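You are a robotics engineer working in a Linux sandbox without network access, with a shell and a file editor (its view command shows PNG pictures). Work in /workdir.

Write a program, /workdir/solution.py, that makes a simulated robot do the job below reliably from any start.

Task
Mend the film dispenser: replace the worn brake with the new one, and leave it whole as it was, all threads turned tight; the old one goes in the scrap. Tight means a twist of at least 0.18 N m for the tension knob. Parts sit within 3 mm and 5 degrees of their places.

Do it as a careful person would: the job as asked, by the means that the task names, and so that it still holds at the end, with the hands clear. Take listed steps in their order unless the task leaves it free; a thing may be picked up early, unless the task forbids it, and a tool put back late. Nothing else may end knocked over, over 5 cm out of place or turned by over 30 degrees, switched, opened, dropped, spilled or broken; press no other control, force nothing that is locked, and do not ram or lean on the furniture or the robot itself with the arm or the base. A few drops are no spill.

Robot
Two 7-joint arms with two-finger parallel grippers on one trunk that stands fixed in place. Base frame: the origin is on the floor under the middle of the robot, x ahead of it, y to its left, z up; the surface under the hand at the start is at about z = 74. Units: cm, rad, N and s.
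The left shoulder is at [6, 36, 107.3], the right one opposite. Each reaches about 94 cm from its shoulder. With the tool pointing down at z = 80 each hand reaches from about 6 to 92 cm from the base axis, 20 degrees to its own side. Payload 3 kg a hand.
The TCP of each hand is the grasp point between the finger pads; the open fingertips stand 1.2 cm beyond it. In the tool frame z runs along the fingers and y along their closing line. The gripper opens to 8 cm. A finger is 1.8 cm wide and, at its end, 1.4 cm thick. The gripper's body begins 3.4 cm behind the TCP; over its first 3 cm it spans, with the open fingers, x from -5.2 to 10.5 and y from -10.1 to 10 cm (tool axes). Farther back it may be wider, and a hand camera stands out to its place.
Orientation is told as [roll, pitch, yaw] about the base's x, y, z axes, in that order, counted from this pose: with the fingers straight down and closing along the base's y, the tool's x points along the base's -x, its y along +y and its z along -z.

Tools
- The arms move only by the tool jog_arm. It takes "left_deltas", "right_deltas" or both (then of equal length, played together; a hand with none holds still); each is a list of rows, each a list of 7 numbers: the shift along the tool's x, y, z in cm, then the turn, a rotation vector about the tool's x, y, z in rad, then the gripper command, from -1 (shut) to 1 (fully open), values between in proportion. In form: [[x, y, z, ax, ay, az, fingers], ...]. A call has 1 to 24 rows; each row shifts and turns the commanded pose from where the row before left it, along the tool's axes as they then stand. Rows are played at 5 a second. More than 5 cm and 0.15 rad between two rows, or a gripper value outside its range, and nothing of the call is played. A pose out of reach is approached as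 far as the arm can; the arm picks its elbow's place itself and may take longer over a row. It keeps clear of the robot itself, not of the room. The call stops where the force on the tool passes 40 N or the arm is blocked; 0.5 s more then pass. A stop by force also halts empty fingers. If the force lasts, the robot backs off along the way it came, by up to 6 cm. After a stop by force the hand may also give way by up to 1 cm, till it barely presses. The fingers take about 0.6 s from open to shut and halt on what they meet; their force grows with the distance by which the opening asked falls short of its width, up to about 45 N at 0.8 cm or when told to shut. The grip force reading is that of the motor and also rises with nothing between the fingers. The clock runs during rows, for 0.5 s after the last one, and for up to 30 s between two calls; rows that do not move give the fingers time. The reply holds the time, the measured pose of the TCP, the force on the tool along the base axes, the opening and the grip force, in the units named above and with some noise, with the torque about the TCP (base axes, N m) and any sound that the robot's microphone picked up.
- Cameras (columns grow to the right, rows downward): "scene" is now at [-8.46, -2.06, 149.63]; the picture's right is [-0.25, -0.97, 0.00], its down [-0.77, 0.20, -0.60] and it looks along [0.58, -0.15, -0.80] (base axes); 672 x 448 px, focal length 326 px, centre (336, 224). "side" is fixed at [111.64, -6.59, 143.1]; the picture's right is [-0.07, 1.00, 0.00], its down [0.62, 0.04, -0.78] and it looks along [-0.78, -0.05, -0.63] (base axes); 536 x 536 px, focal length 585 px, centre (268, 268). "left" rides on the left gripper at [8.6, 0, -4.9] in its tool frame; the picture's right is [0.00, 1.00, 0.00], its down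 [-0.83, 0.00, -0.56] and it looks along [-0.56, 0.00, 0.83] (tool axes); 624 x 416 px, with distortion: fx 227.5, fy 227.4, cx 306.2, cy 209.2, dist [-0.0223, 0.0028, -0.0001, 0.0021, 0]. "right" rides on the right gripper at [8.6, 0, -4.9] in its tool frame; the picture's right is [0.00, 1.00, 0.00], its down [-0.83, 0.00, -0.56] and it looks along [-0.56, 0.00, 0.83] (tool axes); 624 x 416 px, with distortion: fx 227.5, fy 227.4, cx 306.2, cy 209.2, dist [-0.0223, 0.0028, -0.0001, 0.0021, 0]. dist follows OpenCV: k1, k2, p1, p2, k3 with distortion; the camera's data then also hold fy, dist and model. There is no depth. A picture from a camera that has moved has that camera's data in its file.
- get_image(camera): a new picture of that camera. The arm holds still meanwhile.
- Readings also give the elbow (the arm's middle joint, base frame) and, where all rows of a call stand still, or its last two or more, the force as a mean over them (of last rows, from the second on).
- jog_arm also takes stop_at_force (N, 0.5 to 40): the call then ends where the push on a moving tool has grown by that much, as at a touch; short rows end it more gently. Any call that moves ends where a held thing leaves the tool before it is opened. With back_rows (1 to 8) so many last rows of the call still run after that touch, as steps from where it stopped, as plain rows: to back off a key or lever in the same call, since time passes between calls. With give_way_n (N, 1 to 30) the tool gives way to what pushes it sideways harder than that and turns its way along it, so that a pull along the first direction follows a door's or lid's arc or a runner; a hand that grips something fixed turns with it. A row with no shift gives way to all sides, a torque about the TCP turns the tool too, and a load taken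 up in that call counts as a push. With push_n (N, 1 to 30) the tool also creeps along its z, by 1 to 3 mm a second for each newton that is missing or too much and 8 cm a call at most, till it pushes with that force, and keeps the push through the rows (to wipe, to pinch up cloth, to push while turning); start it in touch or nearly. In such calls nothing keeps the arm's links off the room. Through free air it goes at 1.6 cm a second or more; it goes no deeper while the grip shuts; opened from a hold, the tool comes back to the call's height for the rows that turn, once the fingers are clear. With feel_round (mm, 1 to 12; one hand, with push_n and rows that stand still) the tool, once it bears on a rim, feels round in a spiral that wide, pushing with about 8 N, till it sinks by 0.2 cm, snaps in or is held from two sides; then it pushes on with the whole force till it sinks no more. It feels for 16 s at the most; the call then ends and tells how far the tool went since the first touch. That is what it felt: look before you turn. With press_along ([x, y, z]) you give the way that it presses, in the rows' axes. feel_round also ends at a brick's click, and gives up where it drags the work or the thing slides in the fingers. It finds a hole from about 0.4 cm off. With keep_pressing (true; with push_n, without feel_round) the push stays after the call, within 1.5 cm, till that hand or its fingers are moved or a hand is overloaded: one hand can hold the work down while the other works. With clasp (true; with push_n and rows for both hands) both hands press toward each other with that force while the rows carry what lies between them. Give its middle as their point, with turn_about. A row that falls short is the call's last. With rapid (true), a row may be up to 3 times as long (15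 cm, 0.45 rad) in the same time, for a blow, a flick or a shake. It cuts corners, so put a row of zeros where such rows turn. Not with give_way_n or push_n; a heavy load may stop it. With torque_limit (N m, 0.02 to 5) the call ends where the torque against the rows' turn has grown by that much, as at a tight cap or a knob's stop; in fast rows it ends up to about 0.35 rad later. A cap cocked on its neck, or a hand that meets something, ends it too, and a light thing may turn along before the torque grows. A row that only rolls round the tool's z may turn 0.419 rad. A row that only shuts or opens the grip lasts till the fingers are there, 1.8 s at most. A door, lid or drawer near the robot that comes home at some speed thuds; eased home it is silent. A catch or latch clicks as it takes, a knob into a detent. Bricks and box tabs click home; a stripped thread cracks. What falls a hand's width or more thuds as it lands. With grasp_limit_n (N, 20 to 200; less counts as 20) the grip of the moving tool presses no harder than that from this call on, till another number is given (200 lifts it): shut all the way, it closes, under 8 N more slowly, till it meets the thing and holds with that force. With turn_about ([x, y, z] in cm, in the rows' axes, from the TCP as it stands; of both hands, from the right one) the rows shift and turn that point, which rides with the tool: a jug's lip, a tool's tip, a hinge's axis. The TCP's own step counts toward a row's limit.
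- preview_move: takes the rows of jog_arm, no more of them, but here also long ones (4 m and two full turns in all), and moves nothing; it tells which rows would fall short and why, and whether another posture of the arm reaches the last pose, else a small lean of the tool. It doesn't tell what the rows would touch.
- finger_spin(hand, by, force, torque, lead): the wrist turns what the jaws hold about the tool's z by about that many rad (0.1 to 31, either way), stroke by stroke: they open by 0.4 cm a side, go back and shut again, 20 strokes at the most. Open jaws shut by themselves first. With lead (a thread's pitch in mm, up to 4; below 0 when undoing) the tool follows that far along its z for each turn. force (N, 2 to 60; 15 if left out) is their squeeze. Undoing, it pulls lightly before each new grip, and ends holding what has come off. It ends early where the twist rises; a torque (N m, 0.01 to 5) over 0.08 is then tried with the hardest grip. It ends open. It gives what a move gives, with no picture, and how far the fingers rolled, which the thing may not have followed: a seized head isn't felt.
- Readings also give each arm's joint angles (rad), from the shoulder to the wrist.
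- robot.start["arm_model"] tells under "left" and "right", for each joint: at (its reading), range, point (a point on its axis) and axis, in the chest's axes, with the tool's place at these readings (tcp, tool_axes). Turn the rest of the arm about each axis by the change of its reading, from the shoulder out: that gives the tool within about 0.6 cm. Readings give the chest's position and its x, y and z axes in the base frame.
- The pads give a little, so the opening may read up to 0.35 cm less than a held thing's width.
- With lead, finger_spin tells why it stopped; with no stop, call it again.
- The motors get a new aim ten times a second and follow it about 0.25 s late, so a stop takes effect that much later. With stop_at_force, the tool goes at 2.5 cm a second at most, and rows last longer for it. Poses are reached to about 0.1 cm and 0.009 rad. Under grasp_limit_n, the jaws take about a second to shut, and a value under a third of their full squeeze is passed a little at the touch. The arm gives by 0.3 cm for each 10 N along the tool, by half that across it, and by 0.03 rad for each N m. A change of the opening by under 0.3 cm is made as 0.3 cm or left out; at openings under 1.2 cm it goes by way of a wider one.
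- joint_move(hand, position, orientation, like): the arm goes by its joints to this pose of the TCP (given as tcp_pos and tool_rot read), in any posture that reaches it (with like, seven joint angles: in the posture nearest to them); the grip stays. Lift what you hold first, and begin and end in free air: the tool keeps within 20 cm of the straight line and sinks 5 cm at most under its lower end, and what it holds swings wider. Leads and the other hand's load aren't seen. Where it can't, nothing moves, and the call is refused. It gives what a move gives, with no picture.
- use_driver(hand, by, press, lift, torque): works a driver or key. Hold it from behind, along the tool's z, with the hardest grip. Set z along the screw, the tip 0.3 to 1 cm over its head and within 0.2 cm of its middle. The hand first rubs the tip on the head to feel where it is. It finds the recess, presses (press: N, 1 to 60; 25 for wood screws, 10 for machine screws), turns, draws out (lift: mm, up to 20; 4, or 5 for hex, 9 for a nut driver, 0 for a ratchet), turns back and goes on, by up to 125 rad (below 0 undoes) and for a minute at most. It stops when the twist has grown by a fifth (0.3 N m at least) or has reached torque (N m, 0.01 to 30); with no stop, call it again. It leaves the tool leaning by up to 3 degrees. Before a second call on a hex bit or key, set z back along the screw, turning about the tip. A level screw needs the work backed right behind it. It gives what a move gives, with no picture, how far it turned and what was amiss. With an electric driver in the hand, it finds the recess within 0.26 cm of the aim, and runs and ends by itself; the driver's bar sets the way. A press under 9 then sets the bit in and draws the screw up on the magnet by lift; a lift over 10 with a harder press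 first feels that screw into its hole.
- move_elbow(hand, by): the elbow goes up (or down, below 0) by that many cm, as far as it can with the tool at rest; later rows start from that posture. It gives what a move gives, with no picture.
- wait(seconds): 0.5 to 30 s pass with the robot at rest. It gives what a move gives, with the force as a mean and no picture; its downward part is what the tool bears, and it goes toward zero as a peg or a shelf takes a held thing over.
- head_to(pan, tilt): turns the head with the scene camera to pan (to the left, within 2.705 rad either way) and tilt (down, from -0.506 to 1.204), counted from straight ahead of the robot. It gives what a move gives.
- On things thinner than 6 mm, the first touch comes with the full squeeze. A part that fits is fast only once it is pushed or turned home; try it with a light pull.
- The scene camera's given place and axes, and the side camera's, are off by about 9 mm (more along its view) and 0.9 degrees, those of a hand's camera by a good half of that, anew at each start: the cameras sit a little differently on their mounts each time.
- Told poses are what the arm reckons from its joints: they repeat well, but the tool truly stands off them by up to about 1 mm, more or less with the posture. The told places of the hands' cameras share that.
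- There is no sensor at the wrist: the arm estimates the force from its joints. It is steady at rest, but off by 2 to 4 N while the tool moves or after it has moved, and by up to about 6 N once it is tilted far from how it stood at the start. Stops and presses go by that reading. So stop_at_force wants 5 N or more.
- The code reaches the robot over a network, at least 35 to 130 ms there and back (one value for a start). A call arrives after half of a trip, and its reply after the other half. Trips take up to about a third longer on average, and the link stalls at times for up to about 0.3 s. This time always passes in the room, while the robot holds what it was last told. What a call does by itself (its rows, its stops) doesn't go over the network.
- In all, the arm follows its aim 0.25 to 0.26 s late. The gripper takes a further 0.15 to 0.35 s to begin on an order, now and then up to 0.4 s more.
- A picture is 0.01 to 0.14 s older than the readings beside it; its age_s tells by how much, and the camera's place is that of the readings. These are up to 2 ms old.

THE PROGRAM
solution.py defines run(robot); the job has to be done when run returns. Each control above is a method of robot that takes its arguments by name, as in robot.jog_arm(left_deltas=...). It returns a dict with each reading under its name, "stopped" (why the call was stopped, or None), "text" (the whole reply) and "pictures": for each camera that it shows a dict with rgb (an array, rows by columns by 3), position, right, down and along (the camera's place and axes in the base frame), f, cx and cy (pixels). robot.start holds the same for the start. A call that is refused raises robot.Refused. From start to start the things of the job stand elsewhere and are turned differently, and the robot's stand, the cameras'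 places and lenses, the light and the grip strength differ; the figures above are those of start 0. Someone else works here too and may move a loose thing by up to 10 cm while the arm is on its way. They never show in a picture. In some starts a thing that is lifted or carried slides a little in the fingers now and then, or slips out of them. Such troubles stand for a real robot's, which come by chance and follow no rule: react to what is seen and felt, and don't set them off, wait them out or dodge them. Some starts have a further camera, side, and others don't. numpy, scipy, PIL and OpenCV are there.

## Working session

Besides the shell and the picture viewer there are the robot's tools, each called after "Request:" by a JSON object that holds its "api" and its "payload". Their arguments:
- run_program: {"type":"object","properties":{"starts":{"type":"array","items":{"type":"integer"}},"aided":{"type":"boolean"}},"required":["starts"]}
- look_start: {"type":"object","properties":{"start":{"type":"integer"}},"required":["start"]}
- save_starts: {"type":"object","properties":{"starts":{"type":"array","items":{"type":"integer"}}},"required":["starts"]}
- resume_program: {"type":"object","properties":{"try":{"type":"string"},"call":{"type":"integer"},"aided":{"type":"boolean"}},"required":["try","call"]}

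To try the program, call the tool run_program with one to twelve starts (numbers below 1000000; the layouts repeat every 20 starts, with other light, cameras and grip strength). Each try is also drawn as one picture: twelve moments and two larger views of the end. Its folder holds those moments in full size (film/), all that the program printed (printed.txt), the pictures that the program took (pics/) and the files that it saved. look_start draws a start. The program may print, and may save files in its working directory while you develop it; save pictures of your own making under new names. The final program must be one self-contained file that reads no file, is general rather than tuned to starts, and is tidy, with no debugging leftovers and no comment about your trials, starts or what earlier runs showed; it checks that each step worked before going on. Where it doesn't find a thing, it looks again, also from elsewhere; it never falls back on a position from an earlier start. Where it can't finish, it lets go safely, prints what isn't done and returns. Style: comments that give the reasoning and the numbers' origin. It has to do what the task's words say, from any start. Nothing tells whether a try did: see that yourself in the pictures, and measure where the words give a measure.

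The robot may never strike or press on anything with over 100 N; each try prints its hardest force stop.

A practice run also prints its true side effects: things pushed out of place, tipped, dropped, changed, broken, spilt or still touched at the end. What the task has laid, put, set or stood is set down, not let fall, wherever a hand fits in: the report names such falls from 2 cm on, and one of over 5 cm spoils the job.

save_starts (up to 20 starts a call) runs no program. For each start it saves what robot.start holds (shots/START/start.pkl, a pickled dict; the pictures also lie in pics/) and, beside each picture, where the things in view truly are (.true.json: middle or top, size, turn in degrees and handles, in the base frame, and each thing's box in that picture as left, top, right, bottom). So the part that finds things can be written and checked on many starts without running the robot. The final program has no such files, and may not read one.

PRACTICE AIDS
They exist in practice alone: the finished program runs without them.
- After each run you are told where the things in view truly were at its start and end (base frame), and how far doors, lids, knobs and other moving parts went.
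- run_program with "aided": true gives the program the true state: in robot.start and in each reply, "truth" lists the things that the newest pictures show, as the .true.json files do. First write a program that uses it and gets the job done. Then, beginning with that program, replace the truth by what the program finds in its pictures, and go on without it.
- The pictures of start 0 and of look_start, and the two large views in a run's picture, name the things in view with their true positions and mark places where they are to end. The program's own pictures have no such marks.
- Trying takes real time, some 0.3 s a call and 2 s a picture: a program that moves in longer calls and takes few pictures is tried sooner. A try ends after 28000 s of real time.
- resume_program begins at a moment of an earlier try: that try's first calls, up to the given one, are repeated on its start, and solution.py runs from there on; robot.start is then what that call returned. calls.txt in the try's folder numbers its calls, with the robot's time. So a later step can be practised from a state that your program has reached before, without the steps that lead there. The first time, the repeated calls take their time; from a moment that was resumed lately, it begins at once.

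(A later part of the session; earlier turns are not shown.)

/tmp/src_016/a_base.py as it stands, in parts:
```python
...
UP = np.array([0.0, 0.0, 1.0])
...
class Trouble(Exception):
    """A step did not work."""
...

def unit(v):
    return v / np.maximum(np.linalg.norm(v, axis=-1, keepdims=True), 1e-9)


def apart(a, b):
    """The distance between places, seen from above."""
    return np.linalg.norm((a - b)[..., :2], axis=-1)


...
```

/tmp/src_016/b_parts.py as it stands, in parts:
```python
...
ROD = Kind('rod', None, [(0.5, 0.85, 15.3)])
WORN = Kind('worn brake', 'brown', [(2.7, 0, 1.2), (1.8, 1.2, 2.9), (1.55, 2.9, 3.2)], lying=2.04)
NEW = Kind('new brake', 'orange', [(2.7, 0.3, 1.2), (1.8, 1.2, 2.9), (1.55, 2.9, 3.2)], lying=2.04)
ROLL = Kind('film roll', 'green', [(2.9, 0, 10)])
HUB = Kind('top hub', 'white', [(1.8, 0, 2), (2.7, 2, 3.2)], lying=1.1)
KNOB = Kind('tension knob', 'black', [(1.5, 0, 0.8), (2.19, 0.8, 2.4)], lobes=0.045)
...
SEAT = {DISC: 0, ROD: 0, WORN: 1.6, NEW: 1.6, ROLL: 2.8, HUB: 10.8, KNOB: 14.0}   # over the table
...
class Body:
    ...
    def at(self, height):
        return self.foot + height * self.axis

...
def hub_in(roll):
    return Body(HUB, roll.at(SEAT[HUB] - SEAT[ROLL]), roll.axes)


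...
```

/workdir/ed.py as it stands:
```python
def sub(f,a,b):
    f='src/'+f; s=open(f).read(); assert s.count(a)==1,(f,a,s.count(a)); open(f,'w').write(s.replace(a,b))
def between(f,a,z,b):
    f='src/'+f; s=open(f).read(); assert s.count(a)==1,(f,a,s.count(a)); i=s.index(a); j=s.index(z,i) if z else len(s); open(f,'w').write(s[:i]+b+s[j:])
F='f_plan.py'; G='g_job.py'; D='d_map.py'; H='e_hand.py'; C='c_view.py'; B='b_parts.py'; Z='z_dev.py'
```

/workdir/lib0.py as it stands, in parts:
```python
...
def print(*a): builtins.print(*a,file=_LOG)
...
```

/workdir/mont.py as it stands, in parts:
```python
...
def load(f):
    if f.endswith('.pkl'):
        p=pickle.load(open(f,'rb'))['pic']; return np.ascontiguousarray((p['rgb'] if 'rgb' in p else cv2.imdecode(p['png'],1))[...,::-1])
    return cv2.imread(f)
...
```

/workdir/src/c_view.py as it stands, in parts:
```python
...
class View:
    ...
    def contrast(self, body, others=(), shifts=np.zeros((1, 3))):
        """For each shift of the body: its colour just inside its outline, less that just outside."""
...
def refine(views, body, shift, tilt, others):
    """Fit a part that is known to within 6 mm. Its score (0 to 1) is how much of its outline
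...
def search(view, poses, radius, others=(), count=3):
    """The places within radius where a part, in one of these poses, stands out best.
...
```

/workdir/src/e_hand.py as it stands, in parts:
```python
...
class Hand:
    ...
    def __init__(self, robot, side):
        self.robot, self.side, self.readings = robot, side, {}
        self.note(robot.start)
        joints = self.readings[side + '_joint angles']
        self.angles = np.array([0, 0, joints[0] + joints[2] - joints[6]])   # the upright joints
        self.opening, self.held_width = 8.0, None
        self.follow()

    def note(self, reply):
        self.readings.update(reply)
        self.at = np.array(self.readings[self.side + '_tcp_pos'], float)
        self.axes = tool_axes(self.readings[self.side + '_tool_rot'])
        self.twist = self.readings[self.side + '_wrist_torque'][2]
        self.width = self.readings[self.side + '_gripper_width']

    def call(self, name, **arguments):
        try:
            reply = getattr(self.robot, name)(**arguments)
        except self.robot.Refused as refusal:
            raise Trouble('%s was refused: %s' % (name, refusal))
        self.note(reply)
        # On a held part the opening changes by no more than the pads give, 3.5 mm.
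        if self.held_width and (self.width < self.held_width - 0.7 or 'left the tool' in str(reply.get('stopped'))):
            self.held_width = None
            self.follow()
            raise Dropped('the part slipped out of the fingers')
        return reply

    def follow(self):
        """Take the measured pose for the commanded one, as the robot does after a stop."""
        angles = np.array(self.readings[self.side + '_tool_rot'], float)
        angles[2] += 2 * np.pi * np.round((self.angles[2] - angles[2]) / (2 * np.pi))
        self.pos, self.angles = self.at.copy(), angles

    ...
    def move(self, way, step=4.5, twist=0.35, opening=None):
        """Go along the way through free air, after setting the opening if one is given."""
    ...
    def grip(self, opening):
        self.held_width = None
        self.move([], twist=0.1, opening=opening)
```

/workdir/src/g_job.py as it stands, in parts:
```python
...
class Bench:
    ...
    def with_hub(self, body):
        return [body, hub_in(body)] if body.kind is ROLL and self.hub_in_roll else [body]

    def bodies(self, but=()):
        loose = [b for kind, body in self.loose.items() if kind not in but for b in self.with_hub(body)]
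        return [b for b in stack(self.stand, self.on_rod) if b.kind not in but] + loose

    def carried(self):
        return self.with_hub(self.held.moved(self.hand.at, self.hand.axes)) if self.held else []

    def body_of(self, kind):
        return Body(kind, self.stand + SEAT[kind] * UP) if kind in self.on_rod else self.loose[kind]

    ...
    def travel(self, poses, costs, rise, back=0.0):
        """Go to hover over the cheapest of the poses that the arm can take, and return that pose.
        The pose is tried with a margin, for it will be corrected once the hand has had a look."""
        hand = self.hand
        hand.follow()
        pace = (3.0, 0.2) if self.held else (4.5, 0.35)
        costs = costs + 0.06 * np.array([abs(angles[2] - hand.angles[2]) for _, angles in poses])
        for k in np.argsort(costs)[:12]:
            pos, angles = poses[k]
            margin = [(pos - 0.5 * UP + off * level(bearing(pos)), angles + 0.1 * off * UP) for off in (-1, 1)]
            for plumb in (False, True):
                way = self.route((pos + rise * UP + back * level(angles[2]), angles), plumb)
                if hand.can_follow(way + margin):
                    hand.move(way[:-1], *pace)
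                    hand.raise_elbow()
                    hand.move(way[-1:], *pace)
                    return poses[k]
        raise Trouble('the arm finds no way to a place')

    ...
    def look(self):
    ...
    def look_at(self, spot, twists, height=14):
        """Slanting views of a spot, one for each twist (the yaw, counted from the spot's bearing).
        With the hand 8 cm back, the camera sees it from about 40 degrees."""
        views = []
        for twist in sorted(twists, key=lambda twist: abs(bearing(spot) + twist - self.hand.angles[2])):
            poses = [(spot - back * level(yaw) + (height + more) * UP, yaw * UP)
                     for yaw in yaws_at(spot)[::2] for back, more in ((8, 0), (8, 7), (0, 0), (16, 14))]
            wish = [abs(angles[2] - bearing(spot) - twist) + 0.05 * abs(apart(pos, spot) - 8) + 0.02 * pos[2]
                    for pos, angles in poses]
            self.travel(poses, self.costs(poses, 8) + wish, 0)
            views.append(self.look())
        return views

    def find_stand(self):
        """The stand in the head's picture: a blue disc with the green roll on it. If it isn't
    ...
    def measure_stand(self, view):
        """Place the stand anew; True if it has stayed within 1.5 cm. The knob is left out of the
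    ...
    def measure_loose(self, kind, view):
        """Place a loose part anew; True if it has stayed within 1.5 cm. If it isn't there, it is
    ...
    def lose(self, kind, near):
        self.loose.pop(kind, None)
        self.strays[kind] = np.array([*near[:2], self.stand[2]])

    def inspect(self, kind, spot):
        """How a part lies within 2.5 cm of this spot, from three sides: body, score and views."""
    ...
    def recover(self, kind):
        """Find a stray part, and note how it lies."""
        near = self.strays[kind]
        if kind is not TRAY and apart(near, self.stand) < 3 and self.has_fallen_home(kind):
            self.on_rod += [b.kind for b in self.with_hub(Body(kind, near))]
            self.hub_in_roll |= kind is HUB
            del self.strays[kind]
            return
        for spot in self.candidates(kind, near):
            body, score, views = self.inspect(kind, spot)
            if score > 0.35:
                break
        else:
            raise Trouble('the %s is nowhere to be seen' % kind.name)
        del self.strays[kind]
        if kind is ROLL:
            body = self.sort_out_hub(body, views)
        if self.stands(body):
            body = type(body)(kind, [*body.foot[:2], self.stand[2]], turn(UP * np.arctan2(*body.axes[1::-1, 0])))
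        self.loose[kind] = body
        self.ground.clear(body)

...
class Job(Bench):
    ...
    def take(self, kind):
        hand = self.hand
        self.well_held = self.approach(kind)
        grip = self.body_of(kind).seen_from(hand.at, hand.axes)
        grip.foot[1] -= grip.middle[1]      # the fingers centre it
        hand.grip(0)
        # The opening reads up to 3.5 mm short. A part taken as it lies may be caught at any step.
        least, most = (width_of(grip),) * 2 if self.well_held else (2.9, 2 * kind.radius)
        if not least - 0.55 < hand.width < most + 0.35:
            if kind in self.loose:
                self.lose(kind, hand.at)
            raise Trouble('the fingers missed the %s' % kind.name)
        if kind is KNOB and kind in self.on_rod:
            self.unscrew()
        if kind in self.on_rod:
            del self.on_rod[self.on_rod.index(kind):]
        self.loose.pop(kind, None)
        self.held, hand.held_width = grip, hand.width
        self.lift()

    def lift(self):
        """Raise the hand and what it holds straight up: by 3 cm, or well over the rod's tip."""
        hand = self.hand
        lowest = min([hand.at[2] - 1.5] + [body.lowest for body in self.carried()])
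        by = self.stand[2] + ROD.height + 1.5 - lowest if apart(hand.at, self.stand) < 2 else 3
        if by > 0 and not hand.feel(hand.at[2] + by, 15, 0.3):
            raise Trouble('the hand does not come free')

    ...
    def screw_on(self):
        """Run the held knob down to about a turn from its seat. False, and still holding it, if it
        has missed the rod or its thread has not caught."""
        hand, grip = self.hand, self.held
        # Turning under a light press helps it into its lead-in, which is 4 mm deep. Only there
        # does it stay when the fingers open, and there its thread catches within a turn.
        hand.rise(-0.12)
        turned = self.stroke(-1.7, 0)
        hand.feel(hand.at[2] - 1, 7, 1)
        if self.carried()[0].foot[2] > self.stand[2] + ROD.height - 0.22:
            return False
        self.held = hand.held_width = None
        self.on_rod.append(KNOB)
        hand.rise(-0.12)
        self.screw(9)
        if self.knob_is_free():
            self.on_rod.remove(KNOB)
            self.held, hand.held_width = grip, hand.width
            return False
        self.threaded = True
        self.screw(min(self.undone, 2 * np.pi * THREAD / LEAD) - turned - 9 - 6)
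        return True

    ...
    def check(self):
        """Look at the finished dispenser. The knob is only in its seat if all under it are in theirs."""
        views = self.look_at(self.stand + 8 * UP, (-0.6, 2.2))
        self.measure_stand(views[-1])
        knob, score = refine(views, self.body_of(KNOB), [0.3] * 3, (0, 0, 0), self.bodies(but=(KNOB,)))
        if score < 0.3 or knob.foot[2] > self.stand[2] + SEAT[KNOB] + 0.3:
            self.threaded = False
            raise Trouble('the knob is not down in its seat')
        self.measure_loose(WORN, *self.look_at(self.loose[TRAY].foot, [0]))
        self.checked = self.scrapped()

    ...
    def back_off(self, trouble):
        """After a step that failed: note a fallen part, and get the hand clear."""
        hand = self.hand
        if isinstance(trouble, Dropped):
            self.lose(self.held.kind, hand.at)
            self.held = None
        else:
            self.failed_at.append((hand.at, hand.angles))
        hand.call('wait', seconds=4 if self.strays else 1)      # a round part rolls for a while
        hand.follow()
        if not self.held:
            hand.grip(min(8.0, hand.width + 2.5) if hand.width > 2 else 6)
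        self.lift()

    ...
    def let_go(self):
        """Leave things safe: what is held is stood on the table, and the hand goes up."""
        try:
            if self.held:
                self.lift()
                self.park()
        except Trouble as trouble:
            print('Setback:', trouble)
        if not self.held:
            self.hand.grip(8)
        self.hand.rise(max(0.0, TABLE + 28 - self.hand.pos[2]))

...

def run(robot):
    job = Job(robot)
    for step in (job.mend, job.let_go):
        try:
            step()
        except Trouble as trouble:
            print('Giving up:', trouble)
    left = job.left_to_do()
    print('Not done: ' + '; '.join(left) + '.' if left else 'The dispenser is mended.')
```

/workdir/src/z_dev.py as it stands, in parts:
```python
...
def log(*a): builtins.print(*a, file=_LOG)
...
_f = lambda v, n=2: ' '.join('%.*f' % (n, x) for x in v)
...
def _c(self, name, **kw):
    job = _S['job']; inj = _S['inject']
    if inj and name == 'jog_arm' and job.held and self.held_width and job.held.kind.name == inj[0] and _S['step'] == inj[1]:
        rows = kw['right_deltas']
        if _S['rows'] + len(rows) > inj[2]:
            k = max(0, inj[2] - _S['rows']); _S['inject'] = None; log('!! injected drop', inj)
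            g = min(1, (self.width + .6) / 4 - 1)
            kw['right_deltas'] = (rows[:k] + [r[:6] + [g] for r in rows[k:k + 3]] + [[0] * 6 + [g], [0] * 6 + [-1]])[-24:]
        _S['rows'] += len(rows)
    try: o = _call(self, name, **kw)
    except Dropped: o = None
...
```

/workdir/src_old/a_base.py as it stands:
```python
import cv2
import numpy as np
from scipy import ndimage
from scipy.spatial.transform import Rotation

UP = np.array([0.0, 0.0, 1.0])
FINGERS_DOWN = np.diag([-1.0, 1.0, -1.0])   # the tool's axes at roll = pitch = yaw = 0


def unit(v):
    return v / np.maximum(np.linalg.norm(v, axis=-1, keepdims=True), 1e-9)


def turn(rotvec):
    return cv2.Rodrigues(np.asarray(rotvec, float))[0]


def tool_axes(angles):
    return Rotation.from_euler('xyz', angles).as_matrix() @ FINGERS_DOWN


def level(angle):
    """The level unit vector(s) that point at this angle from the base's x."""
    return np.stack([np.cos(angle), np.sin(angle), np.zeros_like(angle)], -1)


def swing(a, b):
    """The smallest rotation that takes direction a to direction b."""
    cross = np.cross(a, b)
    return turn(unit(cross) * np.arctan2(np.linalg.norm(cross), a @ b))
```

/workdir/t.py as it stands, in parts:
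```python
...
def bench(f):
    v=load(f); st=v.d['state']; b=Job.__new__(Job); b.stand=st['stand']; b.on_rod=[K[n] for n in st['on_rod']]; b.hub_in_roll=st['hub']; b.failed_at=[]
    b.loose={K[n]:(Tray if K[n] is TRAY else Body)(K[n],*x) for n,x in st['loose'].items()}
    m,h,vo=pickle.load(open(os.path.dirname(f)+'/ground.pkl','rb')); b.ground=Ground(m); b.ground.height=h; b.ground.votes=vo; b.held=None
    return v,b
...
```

```bash
cd /workdir; cat > chk_yaw.py <<'E'
import glob,pickle,numpy as np,re
rows=[]
for f in glob.glob('runs/01[3-9]_*/p*.pkl'):
    try: r=pickle.load(open(f,'rb'))['last']
    except Exception: continue
    q=r['right_joint angles']; a=r['right_tool_rot']
    rows.append([*q,*a])
R=np.array(rows); print(R.shape)
w=lambda x:(x+np.pi)%(2*np.pi)-np.pi
for name,est in (('q1+q3-q7',R[:,0]+R[:,2]-R[:,6]),('-q5',R[:,0]+R[:,2]-R[:,6]-R[:,4]),('-.5q5',R[:,0]+R[:,2]-R[:,6]-.5*R[:,4])):
    e=w(R[:,9]-est); p=abs(R[:,8])>.4
    print(name,'down',np.round([e[~p].min(),e[~p].max()],2),'pitched',np.round([e[p].min(),e[p].max()],2))
# widths while held
import collections
for f in sorted(glob.glob('runs/01[69]_*/log.txt')):
    cur=None;ws=[];out=[]
    for l in open(f):
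        m=re.search(r' w ([\d.]+) (\d+) rel',l)
        if m and int(m[2])>25: ws.append(float(m[1]))
        elif l.startswith('> take') and ws: out.append('%.2f-%.2f'%(ws[0],min(ws))); ws=[]
    print(f[5:-8],out)
E
python3 chk_yaw.py; cat summ.py; cat t.py
```

```text
(684, 10)
q1+q3-q7 down [-0.97  0.48] pitched [-1.41  2.19]
-q5 down [-1.04  0.57] pitched [-0.79  1.2 ]
-.5q5 down [-0.49  0.2 ] pitched [-0.62  1.06]
016_start0 ['4.28-4.28', '5.68-5.68', '3.54-3.54', '3.46-3.46', '5.68-5.68']
016_start2 ['4.22-4.22', '5.62-5.62', '3.55-3.55', '3.48-3.48', '5.62-5.62']
016_start3 ['4.40-4.40', '5.65-5.65', '3.57-3.55', '3.49-3.49', '5.63-5.63']
016_start5 ['4.33-4.33', '5.74-5.74', '3.57-3.53', '3.50-3.50', '5.66-5.66']
016_start7 []
016_start8 ['4.37-4.37', '5.76-5.76', '3.48-3.48']
019_start10 ['4.28-4.28', '5.75-5.75', '3.54-3.54', '3.54-3.54', '5.13-5.13', '4.35-4.35', '4.25-4.25']
019_start11 ['4.34-4.34', '5.67-5.67', '3.56-3.56', '3.56-3.56', '5.67-5.67']
019_start12 []
019_start7 []
019_start8 ['4.39-4.39', '5.76-5.76', '3.55-3.55', '3.55-3.55', '3.53-3.53', '5.76-5.76']
019_start9 ['4.40-4.40', '5.64-5.64', '3.47-3.47', '3.50-3.47', '5.64-5.64']
import sys,glob,re
W=int(sys.argv[2]) if len(sys.argv)>2 else 170
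for d in sorted(glob.glob(f'runs/{sys.argv[1]}_start*'),key=lambda x:int(x.split('start')[1])):
    L=open(d+'/log.txt').read().split('\n'); print('==',d,open(d+'/printed.txt').read().strip().split('\n')[-2:])
    step='';rel=None;tw=[]
    for l in L:
        if l.startswith('>'): step=l; rel=None if 'take' in l else rel
        if '= nudge' in l: tw.append(l.split()[-1])
        m=re.search(r'rel (\S+) (\S+) (\S+) t(\d+)',l)
        show=l.startswith(('!!','inject','Traceback')) or (l.startswith('=') and ('False' in l or l.split()[1] in('inspect','has_fallen_home','sort_out_hub'))) or 'heard' in l or 'stopped' in l and 'STOP-F' not in l and 'twist at' not in l or 'leant' in l
        c=re.search(r'travel cost (\S+)',l)
        if c and float(c[1])>.8 and 'recover' not in step and 'check' not in step: show=True
        if m:
            r=[float(x) for x in m.groups()[:3]]
            if rel and max(abs(a-b) for a,b in zip(r,rel))>.35 and float(re.search(r' w (\S+) (\d+)',l)[2])>5: show=True; l='SLIDE %s > %s'%(rel,r)+l[:45]
            rel=r
        if show: print('  ',step[2:],'::',re.sub(r'\| .*? w ','w ',l.strip())[:W])
    print('   twists',*tw)
from dv import *
K={k.name:k for k in (DISC,ROD,WORN,NEW,ROLL,HUB,KNOB,TRAY)}
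def bench(f):
    v=load(f); st=v.d['state']; b=Job.__new__(Job); b.stand=st['stand']; b.on_rod=[K[n] for n in st['on_rod']]; b.hub_in_roll=st['hub']; b.failed_at=[]
    b.loose={K[n]:(Tray if K[n] is TRAY else Body)(K[n],*x) for n,x in st['loose'].items()}
    m,h,vo=pickle.load(open(os.path.dirname(f)+'/ground.pkl','rb')); b.ground=Ground(m); b.ground.height=h; b.ground.votes=vo; b.held=None
    return v,b
if __name__=='__main__':
  for r in sorted(glob.glob('runs/01[56]_start*')):
    for f in sorted(glob.glob(r+'/p*_approach.pkl')):
        v,b=bench(f); ang=np.array(v.d['last']['right_tool_rot'])
        if ang[1]<1.1: continue
        kind=WORN if WORN in b.on_rod else NEW; but=(DISC,ROD,WORN) if kind is WORN else (NEW,)
        poses,costs=b.options(GRIP[kind],b.body_of(kind).foot,6.1,but)
        used=pose_for(GRIP[kind],b.body_of(kind).foot,ang[2]); P=arm_shape(used,hand_points(6.1))
        print(f[9:-4].ljust(20),'used tw %5.2f clash %5.1f low %.1f | best %.2f tw %5.2f  n<.5: %d'%((ang[2]-bearing(used[0])+np.pi)%(2*np.pi)-np.pi,b.ground.clash(b.bodies(but),P),P[-12:,2].min()-74-5.3,costs.min(),poses[costs.argmin()][1][2]-bearing(used[0]),(costs<.5).sum()))
  v,b=bench('runs/016_start8/p15_scrap.pkl'); poses,costs=b.options(GRIP[NEW],b.loose[NEW].foot,6.1,(NEW,)); print(np.array([p[1][2] for p in poses])); print(costs)
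```

```bash
cd /workdir; cp -r src /tmp/src_019; cat > e1.py <<'E'
from ed import *
sub('a_base.py','''def unit(v):''','''class Unreachable(Trouble):
    """The arm can take none of the poses that would do."""


def unit(v):''')
sub(H,'''        self.note(robot.start)
        joints = self.readings[side + '_joint angles']
        self.angles = np.array([0, 0, joints[0] + joints[2] - joints[6]])   # the upright joints
        self.opening, self.held_width = 8.0, None
        self.follow()
''','''        self.opening = 8.0
        self.least_width = 0.0      # while a part is held: at a smaller opening, it is gone
        self.note(robot.start)
        self.follow()
''')
sub(H,'''        # On a held part the opening changes by no more than the pads give, 3.5 mm.
        if self.held_width and (self.width < self.held_width - 0.7 or 'left the tool' in str(reply.get('stopped'))):
            self.held_width = None
''','''        if self.least_width and (self.width < self.least_width or 'left the tool' in str(reply.get('stopped'))):
            self.least_width = 0.0
''')
sub(H,'''        """Take the measured pose for the commanded one, as the robot does after a stop."""
        angles = np.array(self.readings[self.side + '_tool_rot'], float)
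        angles[2] += 2 * np.pi * np.round((self.angles[2] - angles[2]) / (2 * np.pi))
''','''        """Take the measured pose for the commanded one, as the robot does after a stop. The joints
        whose axes stand more or less upright tell the yaw to about 1 rad, and so its winding."""
        angles = np.array(self.readings[self.side + '_tool_rot'], float)
        wound = np.dot(self.readings[self.side + '_joint angles'], [1, 0, 1, 0, -0.5, 0, -1])
        angles[2] += 2 * np.pi * np.round((wound - angles[2]) / (2 * np.pi))
''')
sub(H,"        self.held_width = None\n        self.move([]","        self.least_width = 0.0\n        self.move([]")
sub(G,"raise Trouble('the arm finds no way to a place')","raise Unreachable('the arm finds no way to a place')")
sub(G,'''            views.append(self.look())
        return views
''','''            views.append(self.look())
            views[-1].fingers += self.carried()
        return views
''')
sub(G,'''            body, score, views = self.inspect(kind, spot)
            if score > 0.35:
                break
''','''            try:
                body, score, views = self.inspect(kind, spot)
            except Unreachable:
                continue
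            if score > 0.35:
                break
''')
sub(G,'''        self.held, hand.held_width = grip, hand.width
        self.lift()

''','''        self.hold(grip)
        self.lift()

    def hold(self, grip):
        """Note what the fingers hold. The opening may shrink a little as a part settles in them,
        but not on the roll: if that slips, they close on the hub, which is just 4 mm narrower."""
        self.held = grip
        self.hand.least_width = self.hand.width - (0.25 if grip.kind is ROLL else 0.7)

''')
sub(G,"        self.held = hand.held_width = None\n","        self.held, hand.least_width = None, 0.0\n")
sub(G,"            self.held, hand.held_width = grip, hand.width\n","            self.hold(grip)\n")
between(G,'''        """Raise the hand and what it holds straight up: by 3 cm''','''        if by > 0 and''','''        """Raise the hand and what it holds straight up by 3 cm, or off the rod, but no higher than
        it takes to pass over the rod's tip."""
        hand = self.hand
        lowest = min([hand.at[2] - 1.5] + [body.lowest for body in self.carried()])
        by = min(self.stand[2] + ROD.height + 1.5 - lowest, np.inf if apart(hand.at, self.stand) < 2 else 3)
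''')
between(G,'''        hand = self.hand
        if isinstance(trouble, Dropped):''','''        if not self.held:
            hand.grip(min(8.0, hand.width + 2.5)''','''        hand, fallen = self.hand, None
        if isinstance(trouble, Dropped):
            fallen, self.held = self.held, None
            self.lose(fallen.kind, hand.at)
        else:
            self.failed_at.append((hand.at, hand.angles))
        hand.call('wait', seconds=4 if self.strays else 1)      # a round part rolls for a while
        hand.follow()
        if fallen and len(self.with_hub(fallen)) > 1 and hand.width > 3:    # the hub has stayed behind
            self.hub_in_roll = self.well_held = False
            self.hold(hub_in(fallen))
''')
sub(G,'''        except Trouble as trouble:
            print('Giving up:', trouble)''','''        except Exception as trouble:    # whatever it is, the hand still has to let go
            print('Giving up:', trouble)''')
sub(Z,"self.held_width","self.least_width")
E
python3 e1.py; grep -n "held_width" src/*.py; ./build.sh; cat build.sh; cat dv.py; ls runs/019_start10 runs/019_start11 | head -80
```

```text
1620 solution.py
#!/bin/bash
cd /workdir; if [ "$1" = final ]; then cat src/[a-g]_*.py > solution.py; else cat src/[a-g]_*.py src/z_dev.py > solution.py; fi; python3 -m py_compile solution.py && wc -l solution.py
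# offline helpers
import pickle,glob,sys,os,time
from mont import mont
for _f in sorted(glob.glob('/workdir/src/[a-g]_*.py')): exec(compile(open(_f).read(),_f,'exec'))
np.set_printoptions(precision=2,suppress=True,linewidth=160)
NAMES={DISC:'film dispenser stand',ROD:'film dispenser stand',WORN:'worn brake',NEW:'new brake',ROLL:'narrow film roll',HUB:'top hub',KNOB:'tension knob'}
def load(f,mount=None):
    d=pickle.load(open(sorted(glob.glob(f))[0],'rb')); L=d['last']; fg=[]
    if 'png' in d['pic']: d['pic']['rgb']=cv2.imdecode(d['pic']['png'],1)
    if mount is None: mount=d['state']['mount'] if 'state' in d else np.zeros(6)
    tcp=np.array(L['right_tcp_pos']); R=tool_axes(L['right_tool_rot']); w=L['right_gripper_width']
    if 'dist' in d['pic']: fg=[Body(FINGER,tcp+R[:,1]*s*(w/2+.8),R) for s in(-1,1)]
    else: mount=np.zeros(6)
    v=View(d['pic'],mount,fg); v.truth={t['name']:t for t in d['truth'] or []}; v.tcp=tcp; v.R=R; v.w=w; v.raw=d['pic']['rgb']; v.d=d; v.name=os.path.basename(sorted(glob.glob(f))[0])[:-4]
    return v
def true_body(v,k):
    t=v.truth[NAMES[k]]; return Body(k,np.array(t['centre'])-[0,0,t['size'][2]/2],turn([0,0,np.radians(t['yaw'])]))
def draw(v,bodies,others=(),sc=3,pad=15,edges=True):
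    im=cv2.resize(np.ascontiguousarray(v.raw[...,::-1]),None,fx=sc,fy=sc,interpolation=cv2.INTER_CUBIC); P=[]
    for i,b in enumerate(bodies):
        if not b.kind.colour: continue
        p,n,_=v.outline(i,[*bodies,*others])
        if not len(p): continue
        px=v.project(p); P.append(px)
        for q in px: cv2.circle(im,tuple(np.int32((q+.5)*sc*4-2)),4,(0,255,255),-1,cv2.LINE_AA,2)
    if not P: return im[:50,:50]
    P=np.vstack(P); a=np.maximum(P.min(0)-pad,0).astype(int)*sc; b=(P.max(0)+pad).astype(int)*sc
    return im[a[1]:b[1],a[0]:b[0]]
from collections import defaultdict
def resid(v,B,acc,others=(),reach=2):
    for i,b in enumerate(B):
        if not b.kind.colour: continue
        p,n,_=v.outline(i,[*B,*others])
        if not len(p): continue
        e,w=v.edges(p,n,b.kind.colour,reach); m=((e-v.project(p))*n).sum(1)*((p-v.eye)@v.axes[:,2])/v.focal[0]
        l=(p-b.foot)@b.axes; 
        ray=unit(p-v.eye); rad=unit(l*[1,1,0])@b.axes.T; tg=np.cross(b.axis,rad); o=unit(np.cross(tg,ray)); o*=np.sign((o*rad).sum(1))[:,None]
        for k in range(len(p)):
            z=round(l[k,2],2); rim=z in np.round(b.kind.cylinders[:,1:],2)
            if w[k]>.3: acc[b.kind.name,z if rim else -1].append((m[k],(o[k]@rad[k]) if rim else 1,o[k]@b.axis if rim else 0))
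def report(acc):
    for k in sorted(acc):
        a=np.array(acc[k]); 
        sol=np.linalg.solve(a[:,1:].T@a[:,1:]+.02*np.eye(2),a[:,1:].T@a[:,0])
        print(k,len(a),'med %.3f sd %.3f'%(np.median(a[:,0]),a[:,0].std()),'dr %.3f dz %.3f'%tuple(sol))
def calib(vs):
    T=true_body(vs[0],DISC).foot
    B=stack(T,[ROLL,HUB,KNOB])
    B,q=fit(vs,B,(1,1,.3),mount=[.5]*3+[.01]*3,reaches=(20,14,8,5))
    B[-1]=spun(vs,B[-1],B[:-1])
    B,q=fit(vs,B,(1,1,.3),mount=[.5]*3+[.01]*3,reaches=(3,2,2))
    return B,q,T
import json
def shot(s,cam='scene'):
    d=pickle.load(open(f'/workdir/shots/{s}/start.pkl','rb')); v=View(d['pictures'][cam]); v.raw=d['pictures'][cam]['rgb']
    v.truth={}
    for c in ('side','right','left','scene'):
        t=json.load(open(glob.glob(f'/workdir/shots/{s}/pics/*{c}.true.json')[0])); t=t if isinstance(t,list) else t.get('things',t)
        v.truth.update({x['name']:x for x in t})
    v.start=d; return v
runs/019_start10:
calls.txt
film
film.png
ground.pkl
log.txt
p01_find_stand.pkl
p02_survey.pkl
p03_survey.pkl
p04_survey.pkl
p05_survey.pkl
p06_survey.pkl
p07_survey.pkl
p08_survey.pkl
p09_approach.pkl
p10_park.pkl
p11_approach.pkl
p12_park.pkl
p13_approach.pkl
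p14_scrap.pkl
p15_scrap.pkl
p16_approach.pkl
p17_seat.pkl
p18_approach.pkl
p19_seat.pkl
p20_seat.pkl
p21_approach.pkl
p22_seat.pkl
p23_approach.pkl
p24_check.pkl
p25_check.pkl
p26_approach.pkl
p27_seat.pkl
p28_approach.pkl
p29_check.pkl
p30_check.pkl
p31_approach.pkl
p32_seat.pkl
p33_approach.pkl
p34_check.pkl
p35_check.pkl
p36_check.pkl
pics
printed.txt
solution.py

runs/019_start11:
calls.txt
film
film.png
ground.pkl
log.txt
p01_find_stand.pkl
p02_survey.pkl
p03_survey.pkl
p04_survey.pkl
p05_survey.pkl
p06_survey.pkl
p07_survey.pkl
p08_survey.pkl
p09_approach.pkl
p10_park.pkl
p11_approach.pkl
p12_park.pkl
p13_approach.pkl
p14_scrap.pkl
p15_scrap.pkl
p16_approach.pkl
p17_seat.pkl
p18_seat.pkl
p19_seat.pkl
p20_approach.pkl
p21_seat.pkl
p22_approach.pkl
p23_seat.pkl
p24_approach.pkl
p25_check.pkl
p26_check.pkl
p27_check.pkl
pics
```

```bash
cd /workdir; cat > chk2.py <<'E'
from t import *
for r in sorted(glob.glob('runs/01[69]_start*')):
    fs=sorted(glob.glob(r+'/p*_check.pkl'))
    if len(fs)<2: continue
    for pair in ([fs[:2]] if len(fs)<4 else [fs[:2],fs[4:6]]):
        vs=[bench(f)[0] for f in pair]; b=bench(pair[1])[1]
        out=[]
        for k in (NEW,ROLL,HUB,KNOB):
            body,s=refine(vs,b.body_of(k),[.3]*3,(0,0,0),b.bodies(but=(k,)))
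            out.append('%s s %.2f c %.2f dz %.2f'%(k.name[:4],s,np.mean([v.contrast(b.body_of(k),b.bodies(but=(k,)))[0] for v in vs]),body.foot[2]-b.body_of(k).foot[2]))
        print(r[5:],' | '.join(out))
E
python3 chk2.py; awk '/> seat/{c++} c==1' runs/019_start11/log.txt | cut -c1-170 | head -32
```

```text
016_start0 new  s 0.28 c 0.06 dz -0.40 | film s 0.45 c 0.54 dz 0.29 | top  s 0.02 c 0.08 dz 0.07 | tens s 0.38 c 0.55 dz 0.07
016_start2 new  s 0.07 c 0.00 dz -0.43 | film s 0.44 c 0.57 dz 0.31 | top  s 0.40 c 0.44 dz 0.00 | tens s 0.54 c 0.68 dz 0.03
016_start3 new  s 0.09 c 0.00 dz -0.06 | film s 0.43 c 0.49 dz 0.16 | top  s 0.27 c 0.26 dz 0.00 | tens s 0.48 c 0.69 dz 0.03
016_start5 new  s 0.28 c 0.07 dz -0.44 | film s 0.48 c 0.56 dz 0.27 | top  s 0.55 c 0.62 dz 0.03 | tens s 0.41 c 0.56 dz 0.05
016_start7 new  s 0.19 c 0.00 dz -0.50 | film s 0.51 c 0.62 dz 0.32 | top  s 0.24 c 0.30 dz 0.05 | tens s 0.32 c 0.49 dz 0.08
019_start10 new  s 0.50 c 1.00 dz 0.21 | film s 0.00 c 0.00 dz 0.23 | top  s -0.02 c -0.23 dz 0.04 | tens s 0.25 c 0.43 dz 0.14
019_start10 new  s 0.00 c 0.50 dz -0.01 | film s 0.00 c 0.00 dz 0.25 | top  s -0.01 c -0.19 dz 0.10 | tens s 0.37 c 0.57 dz 0.07
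019_start11 new  s 0.23 c 0.02 dz -0.49 | film s 0.40 c 0.49 dz 0.13 | top  s 0.22 c 0.27 dz 0.05 | tens s 0.59 c 0.73 dz 0.00
019_start7 new  s 0.15 c 0.00 dz -0.48 | film s 0.49 c 0.61 dz 0.33 | top  s 0.20 c 0.28 dz 0.06 | tens s 0.32 c 0.50 dz 0.08
019_start8 new  s 0.17 c 0.00 dz -0.13 | film s 0.39 c 0.51 dz 0.37 | top  s 0.24 c 0.33 dz 0.07 | tens s 0.66 c 0.88 dz 0.03
019_start9 new  s 0.12 c 0.00 dz -0.51 | film s 0.44 c 0.50 dz 0.11 | top  s 0.31 c 0.31 dz -0.01 | tens s 0.62 c 0.78 dz -0.02
> seat new brake 208.7
  123 jog_ 212.0 58.99 4.71 94.31 | -0.01 1.14 2.58 F 1 2 -2 Tz -0.41 w 3.56 41 rel -1.0 0.0 1.3 t1
= travel cost 0.00 (min 0.00) pitch 1.13 twist 2.04
  124 pic 17 seat
= measure_held True foot -2.28 -0.02 1.98 axis 0.91 0.00 -0.42 ERR new brake 0.11 -0.10 0.11 tilt 0.4/1
= measure_stand True 0.92/0 0.92/0 ERR stand 0.08 0.08 -0.04 tilt 0.0/0
  125 jog_ 214.2 65.91 0.75 93.36 | 0.00 1.13 2.60 F 1 3 -0 Tz -0.28 w 3.56 41 rel -0.9 -0.0 1.2 t0
  126 jog_ 215.1 65.90 0.75 93.44 | 0.00 1.13 2.59 F 1 2 -0 Tz -0.33 w 3.56 41 rel -0.9 -0.0 1.2 t0
  127 jog_ 216.7 65.89 0.72 92.10 | 0.00 1.13 2.59 F 2 3 -3 Tz -0.46 w 3.56 41 rel -1.0 0.0 1.3 t0 STOP-F
  128 jog_ 217.8 65.87 0.71 92.07 | 0.01 1.13 2.59 F 0 4 -2 Tz -0.55 w 3.56 41 rel -0.9 0.0 1.3 t0 STOP-F
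  129 jog_ 219.8 65.89 0.69 93.70 | 0.00 1.13 2.59 F 2 3 -2 Tz -0.46 w 3.56 41 rel -1.0 0.0 1.3 t0
  131 jog_ 221.5 59.00 4.92 94.20 | 0.00 1.13 2.59 F 3 2 -3 Tz -0.48 w 3.56 41 rel -1.0 0.0 1.3 t0
= travel cost 0.00 (min 0.00) pitch 1.13 twist 2.04
  132 pic 18 seat
= measure_held True foot -2.33 -0.02 2.00 axis 0.91 0.00 -0.42 ERR new brake 0.11 -0.00 0.04 tilt 0.1/0
= measure_stand True 0.93/0 0.93/0 ERR stand 0.05 0.04 -0.04 tilt 0.0/0
  133 jog_ 223.6 65.86 0.61 93.45 | -0.01 1.14 2.58 F 0 4 -1 Tz -0.48 w 3.56 41 rel -0.9 0.0 1.3 t1
  134 jog_ 225.9 65.88 0.60 90.44 | -0.01 1.14 2.58 F 3 4 -2 Tz -0.62 w 3.56 42 rel -0.9 0.0 1.2 t0 STOP-F
  135 jog_ 227.0 65.87 0.60 90.42 | -0.01 1.14 2.58 F 2 3 -2 Tz -0.41 w 3.56 42 rel -1.0 0.0 1.3 t0 STOP-F
  136 jog_ 229.6 65.88 0.62 93.74 | -0.01 1.14 2.58 F 1 4 -2 Tz -0.45 w 3.56 42 rel -1.0 0.0 1.3 t0
  138 jog_ 231.3 59.01 4.81 94.34 | -0.00 1.13 2.59 F 3 3 -1 Tz -0.42 w 3.56 41 rel -1.0 0.0 1.3 t0
= travel cost 0.00 (min 0.00) pitch 1.13 twist 2.04
  139 pic 19 seat
= measure_held True foot -2.36 -0.03 2.02 axis 0.91 0.00 -0.42 ERR new brake 0.03 0.00 0.05 tilt 0.2/0
= measure_stand True 0.93/0 0.93/0 ERR stand 0.05 0.07 -0.04 tilt 0.0/0
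  140 jog_ 233.4 65.65 0.86 93.43 | -0.00 1.13 2.59 F 2 5 -1 Tz -0.72 w 3.56 41 rel -1.0 -0.0 1.3 t0
  141 jog_ 234.2 65.68 0.75 93.49 | 0.02 1.14 2.60 F 2 2 -0 Tz -0.35 w 3.56 41 rel -1.0 -0.0 1.2 t0
  142 jog_ 236.6 65.75 0.67 90.45 | 0.01 1.14 2.59 F 3 3 -2 Tz -0.47 w 3.56 41 rel -1.0 -0.0 1.3 t1 STOP-F
  143 jog_ 242.0 65.79 0.65 79.47 | 0.01 1.14 2.59 F 4 4 -1 Tz -0.78 w 3.56 41 rel -1.0 -0.0 1.2 t0
  144 jog_ 244.0 65.77 0.64 78.59 | 0.01 1.14 2.59 F 1 4 -1 Tz -0.59 w 3.56 41 rel -1.0 -0.1 1.2 t0 STOP-F
  145 jog_ 245.2 65.77 0.64 78.59 | 0.01 1.14 2.59 F 2 4 -1 Tz -0.6 w 6.04 0 
  146 jog_ 247.0 65.71 0.64 92.40 | 0.01 1.14 2.59 F 2 4 -2 Tz -0.64 w 6.04 0 
```

```bash
cd /workdir; cat > e2.py <<'E'
from ed import *
between(G,'''        """Look at the finished dispenser. The knob''','''        self.measure_loose(WORN, *self.look_at''','''        """Look at the finished dispenser from two sides, and into the tray."""
        views = self.look_at(self.stand + 8 * UP, (-0.6, 2.2))
        self.measure_stand(views[-1])
        for kind in (ROLL, KNOB):
            if np.mean([view.contrast(self.body_of(kind), self.bodies(but=(kind,))) for view in views]) < 0.25:
                raise Trouble('the %s is not seen in its place' % kind.name)
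        knob, _ = refine(views, self.body_of(KNOB), [0.3] * 3, (0, 0, 0), self.bodies(but=(KNOB,)))
        if knob.foot[2] > self.stand[2] + SEAT[KNOB] + 0.3:
            self.threaded = False
            raise Trouble('the knob is not down in its seat')
''')
sub(Z,"def run(robot):\n    if _INJECT","def run(robot):\n    import os; log('cwd', os.getcwd(), os.path.exists('/workdir/src'), _f(robot.start['right_tcp_pos']))\n    if _INJECT")
E
python3 e2.py; ./build.sh
```

```text
1624 solution.py
```

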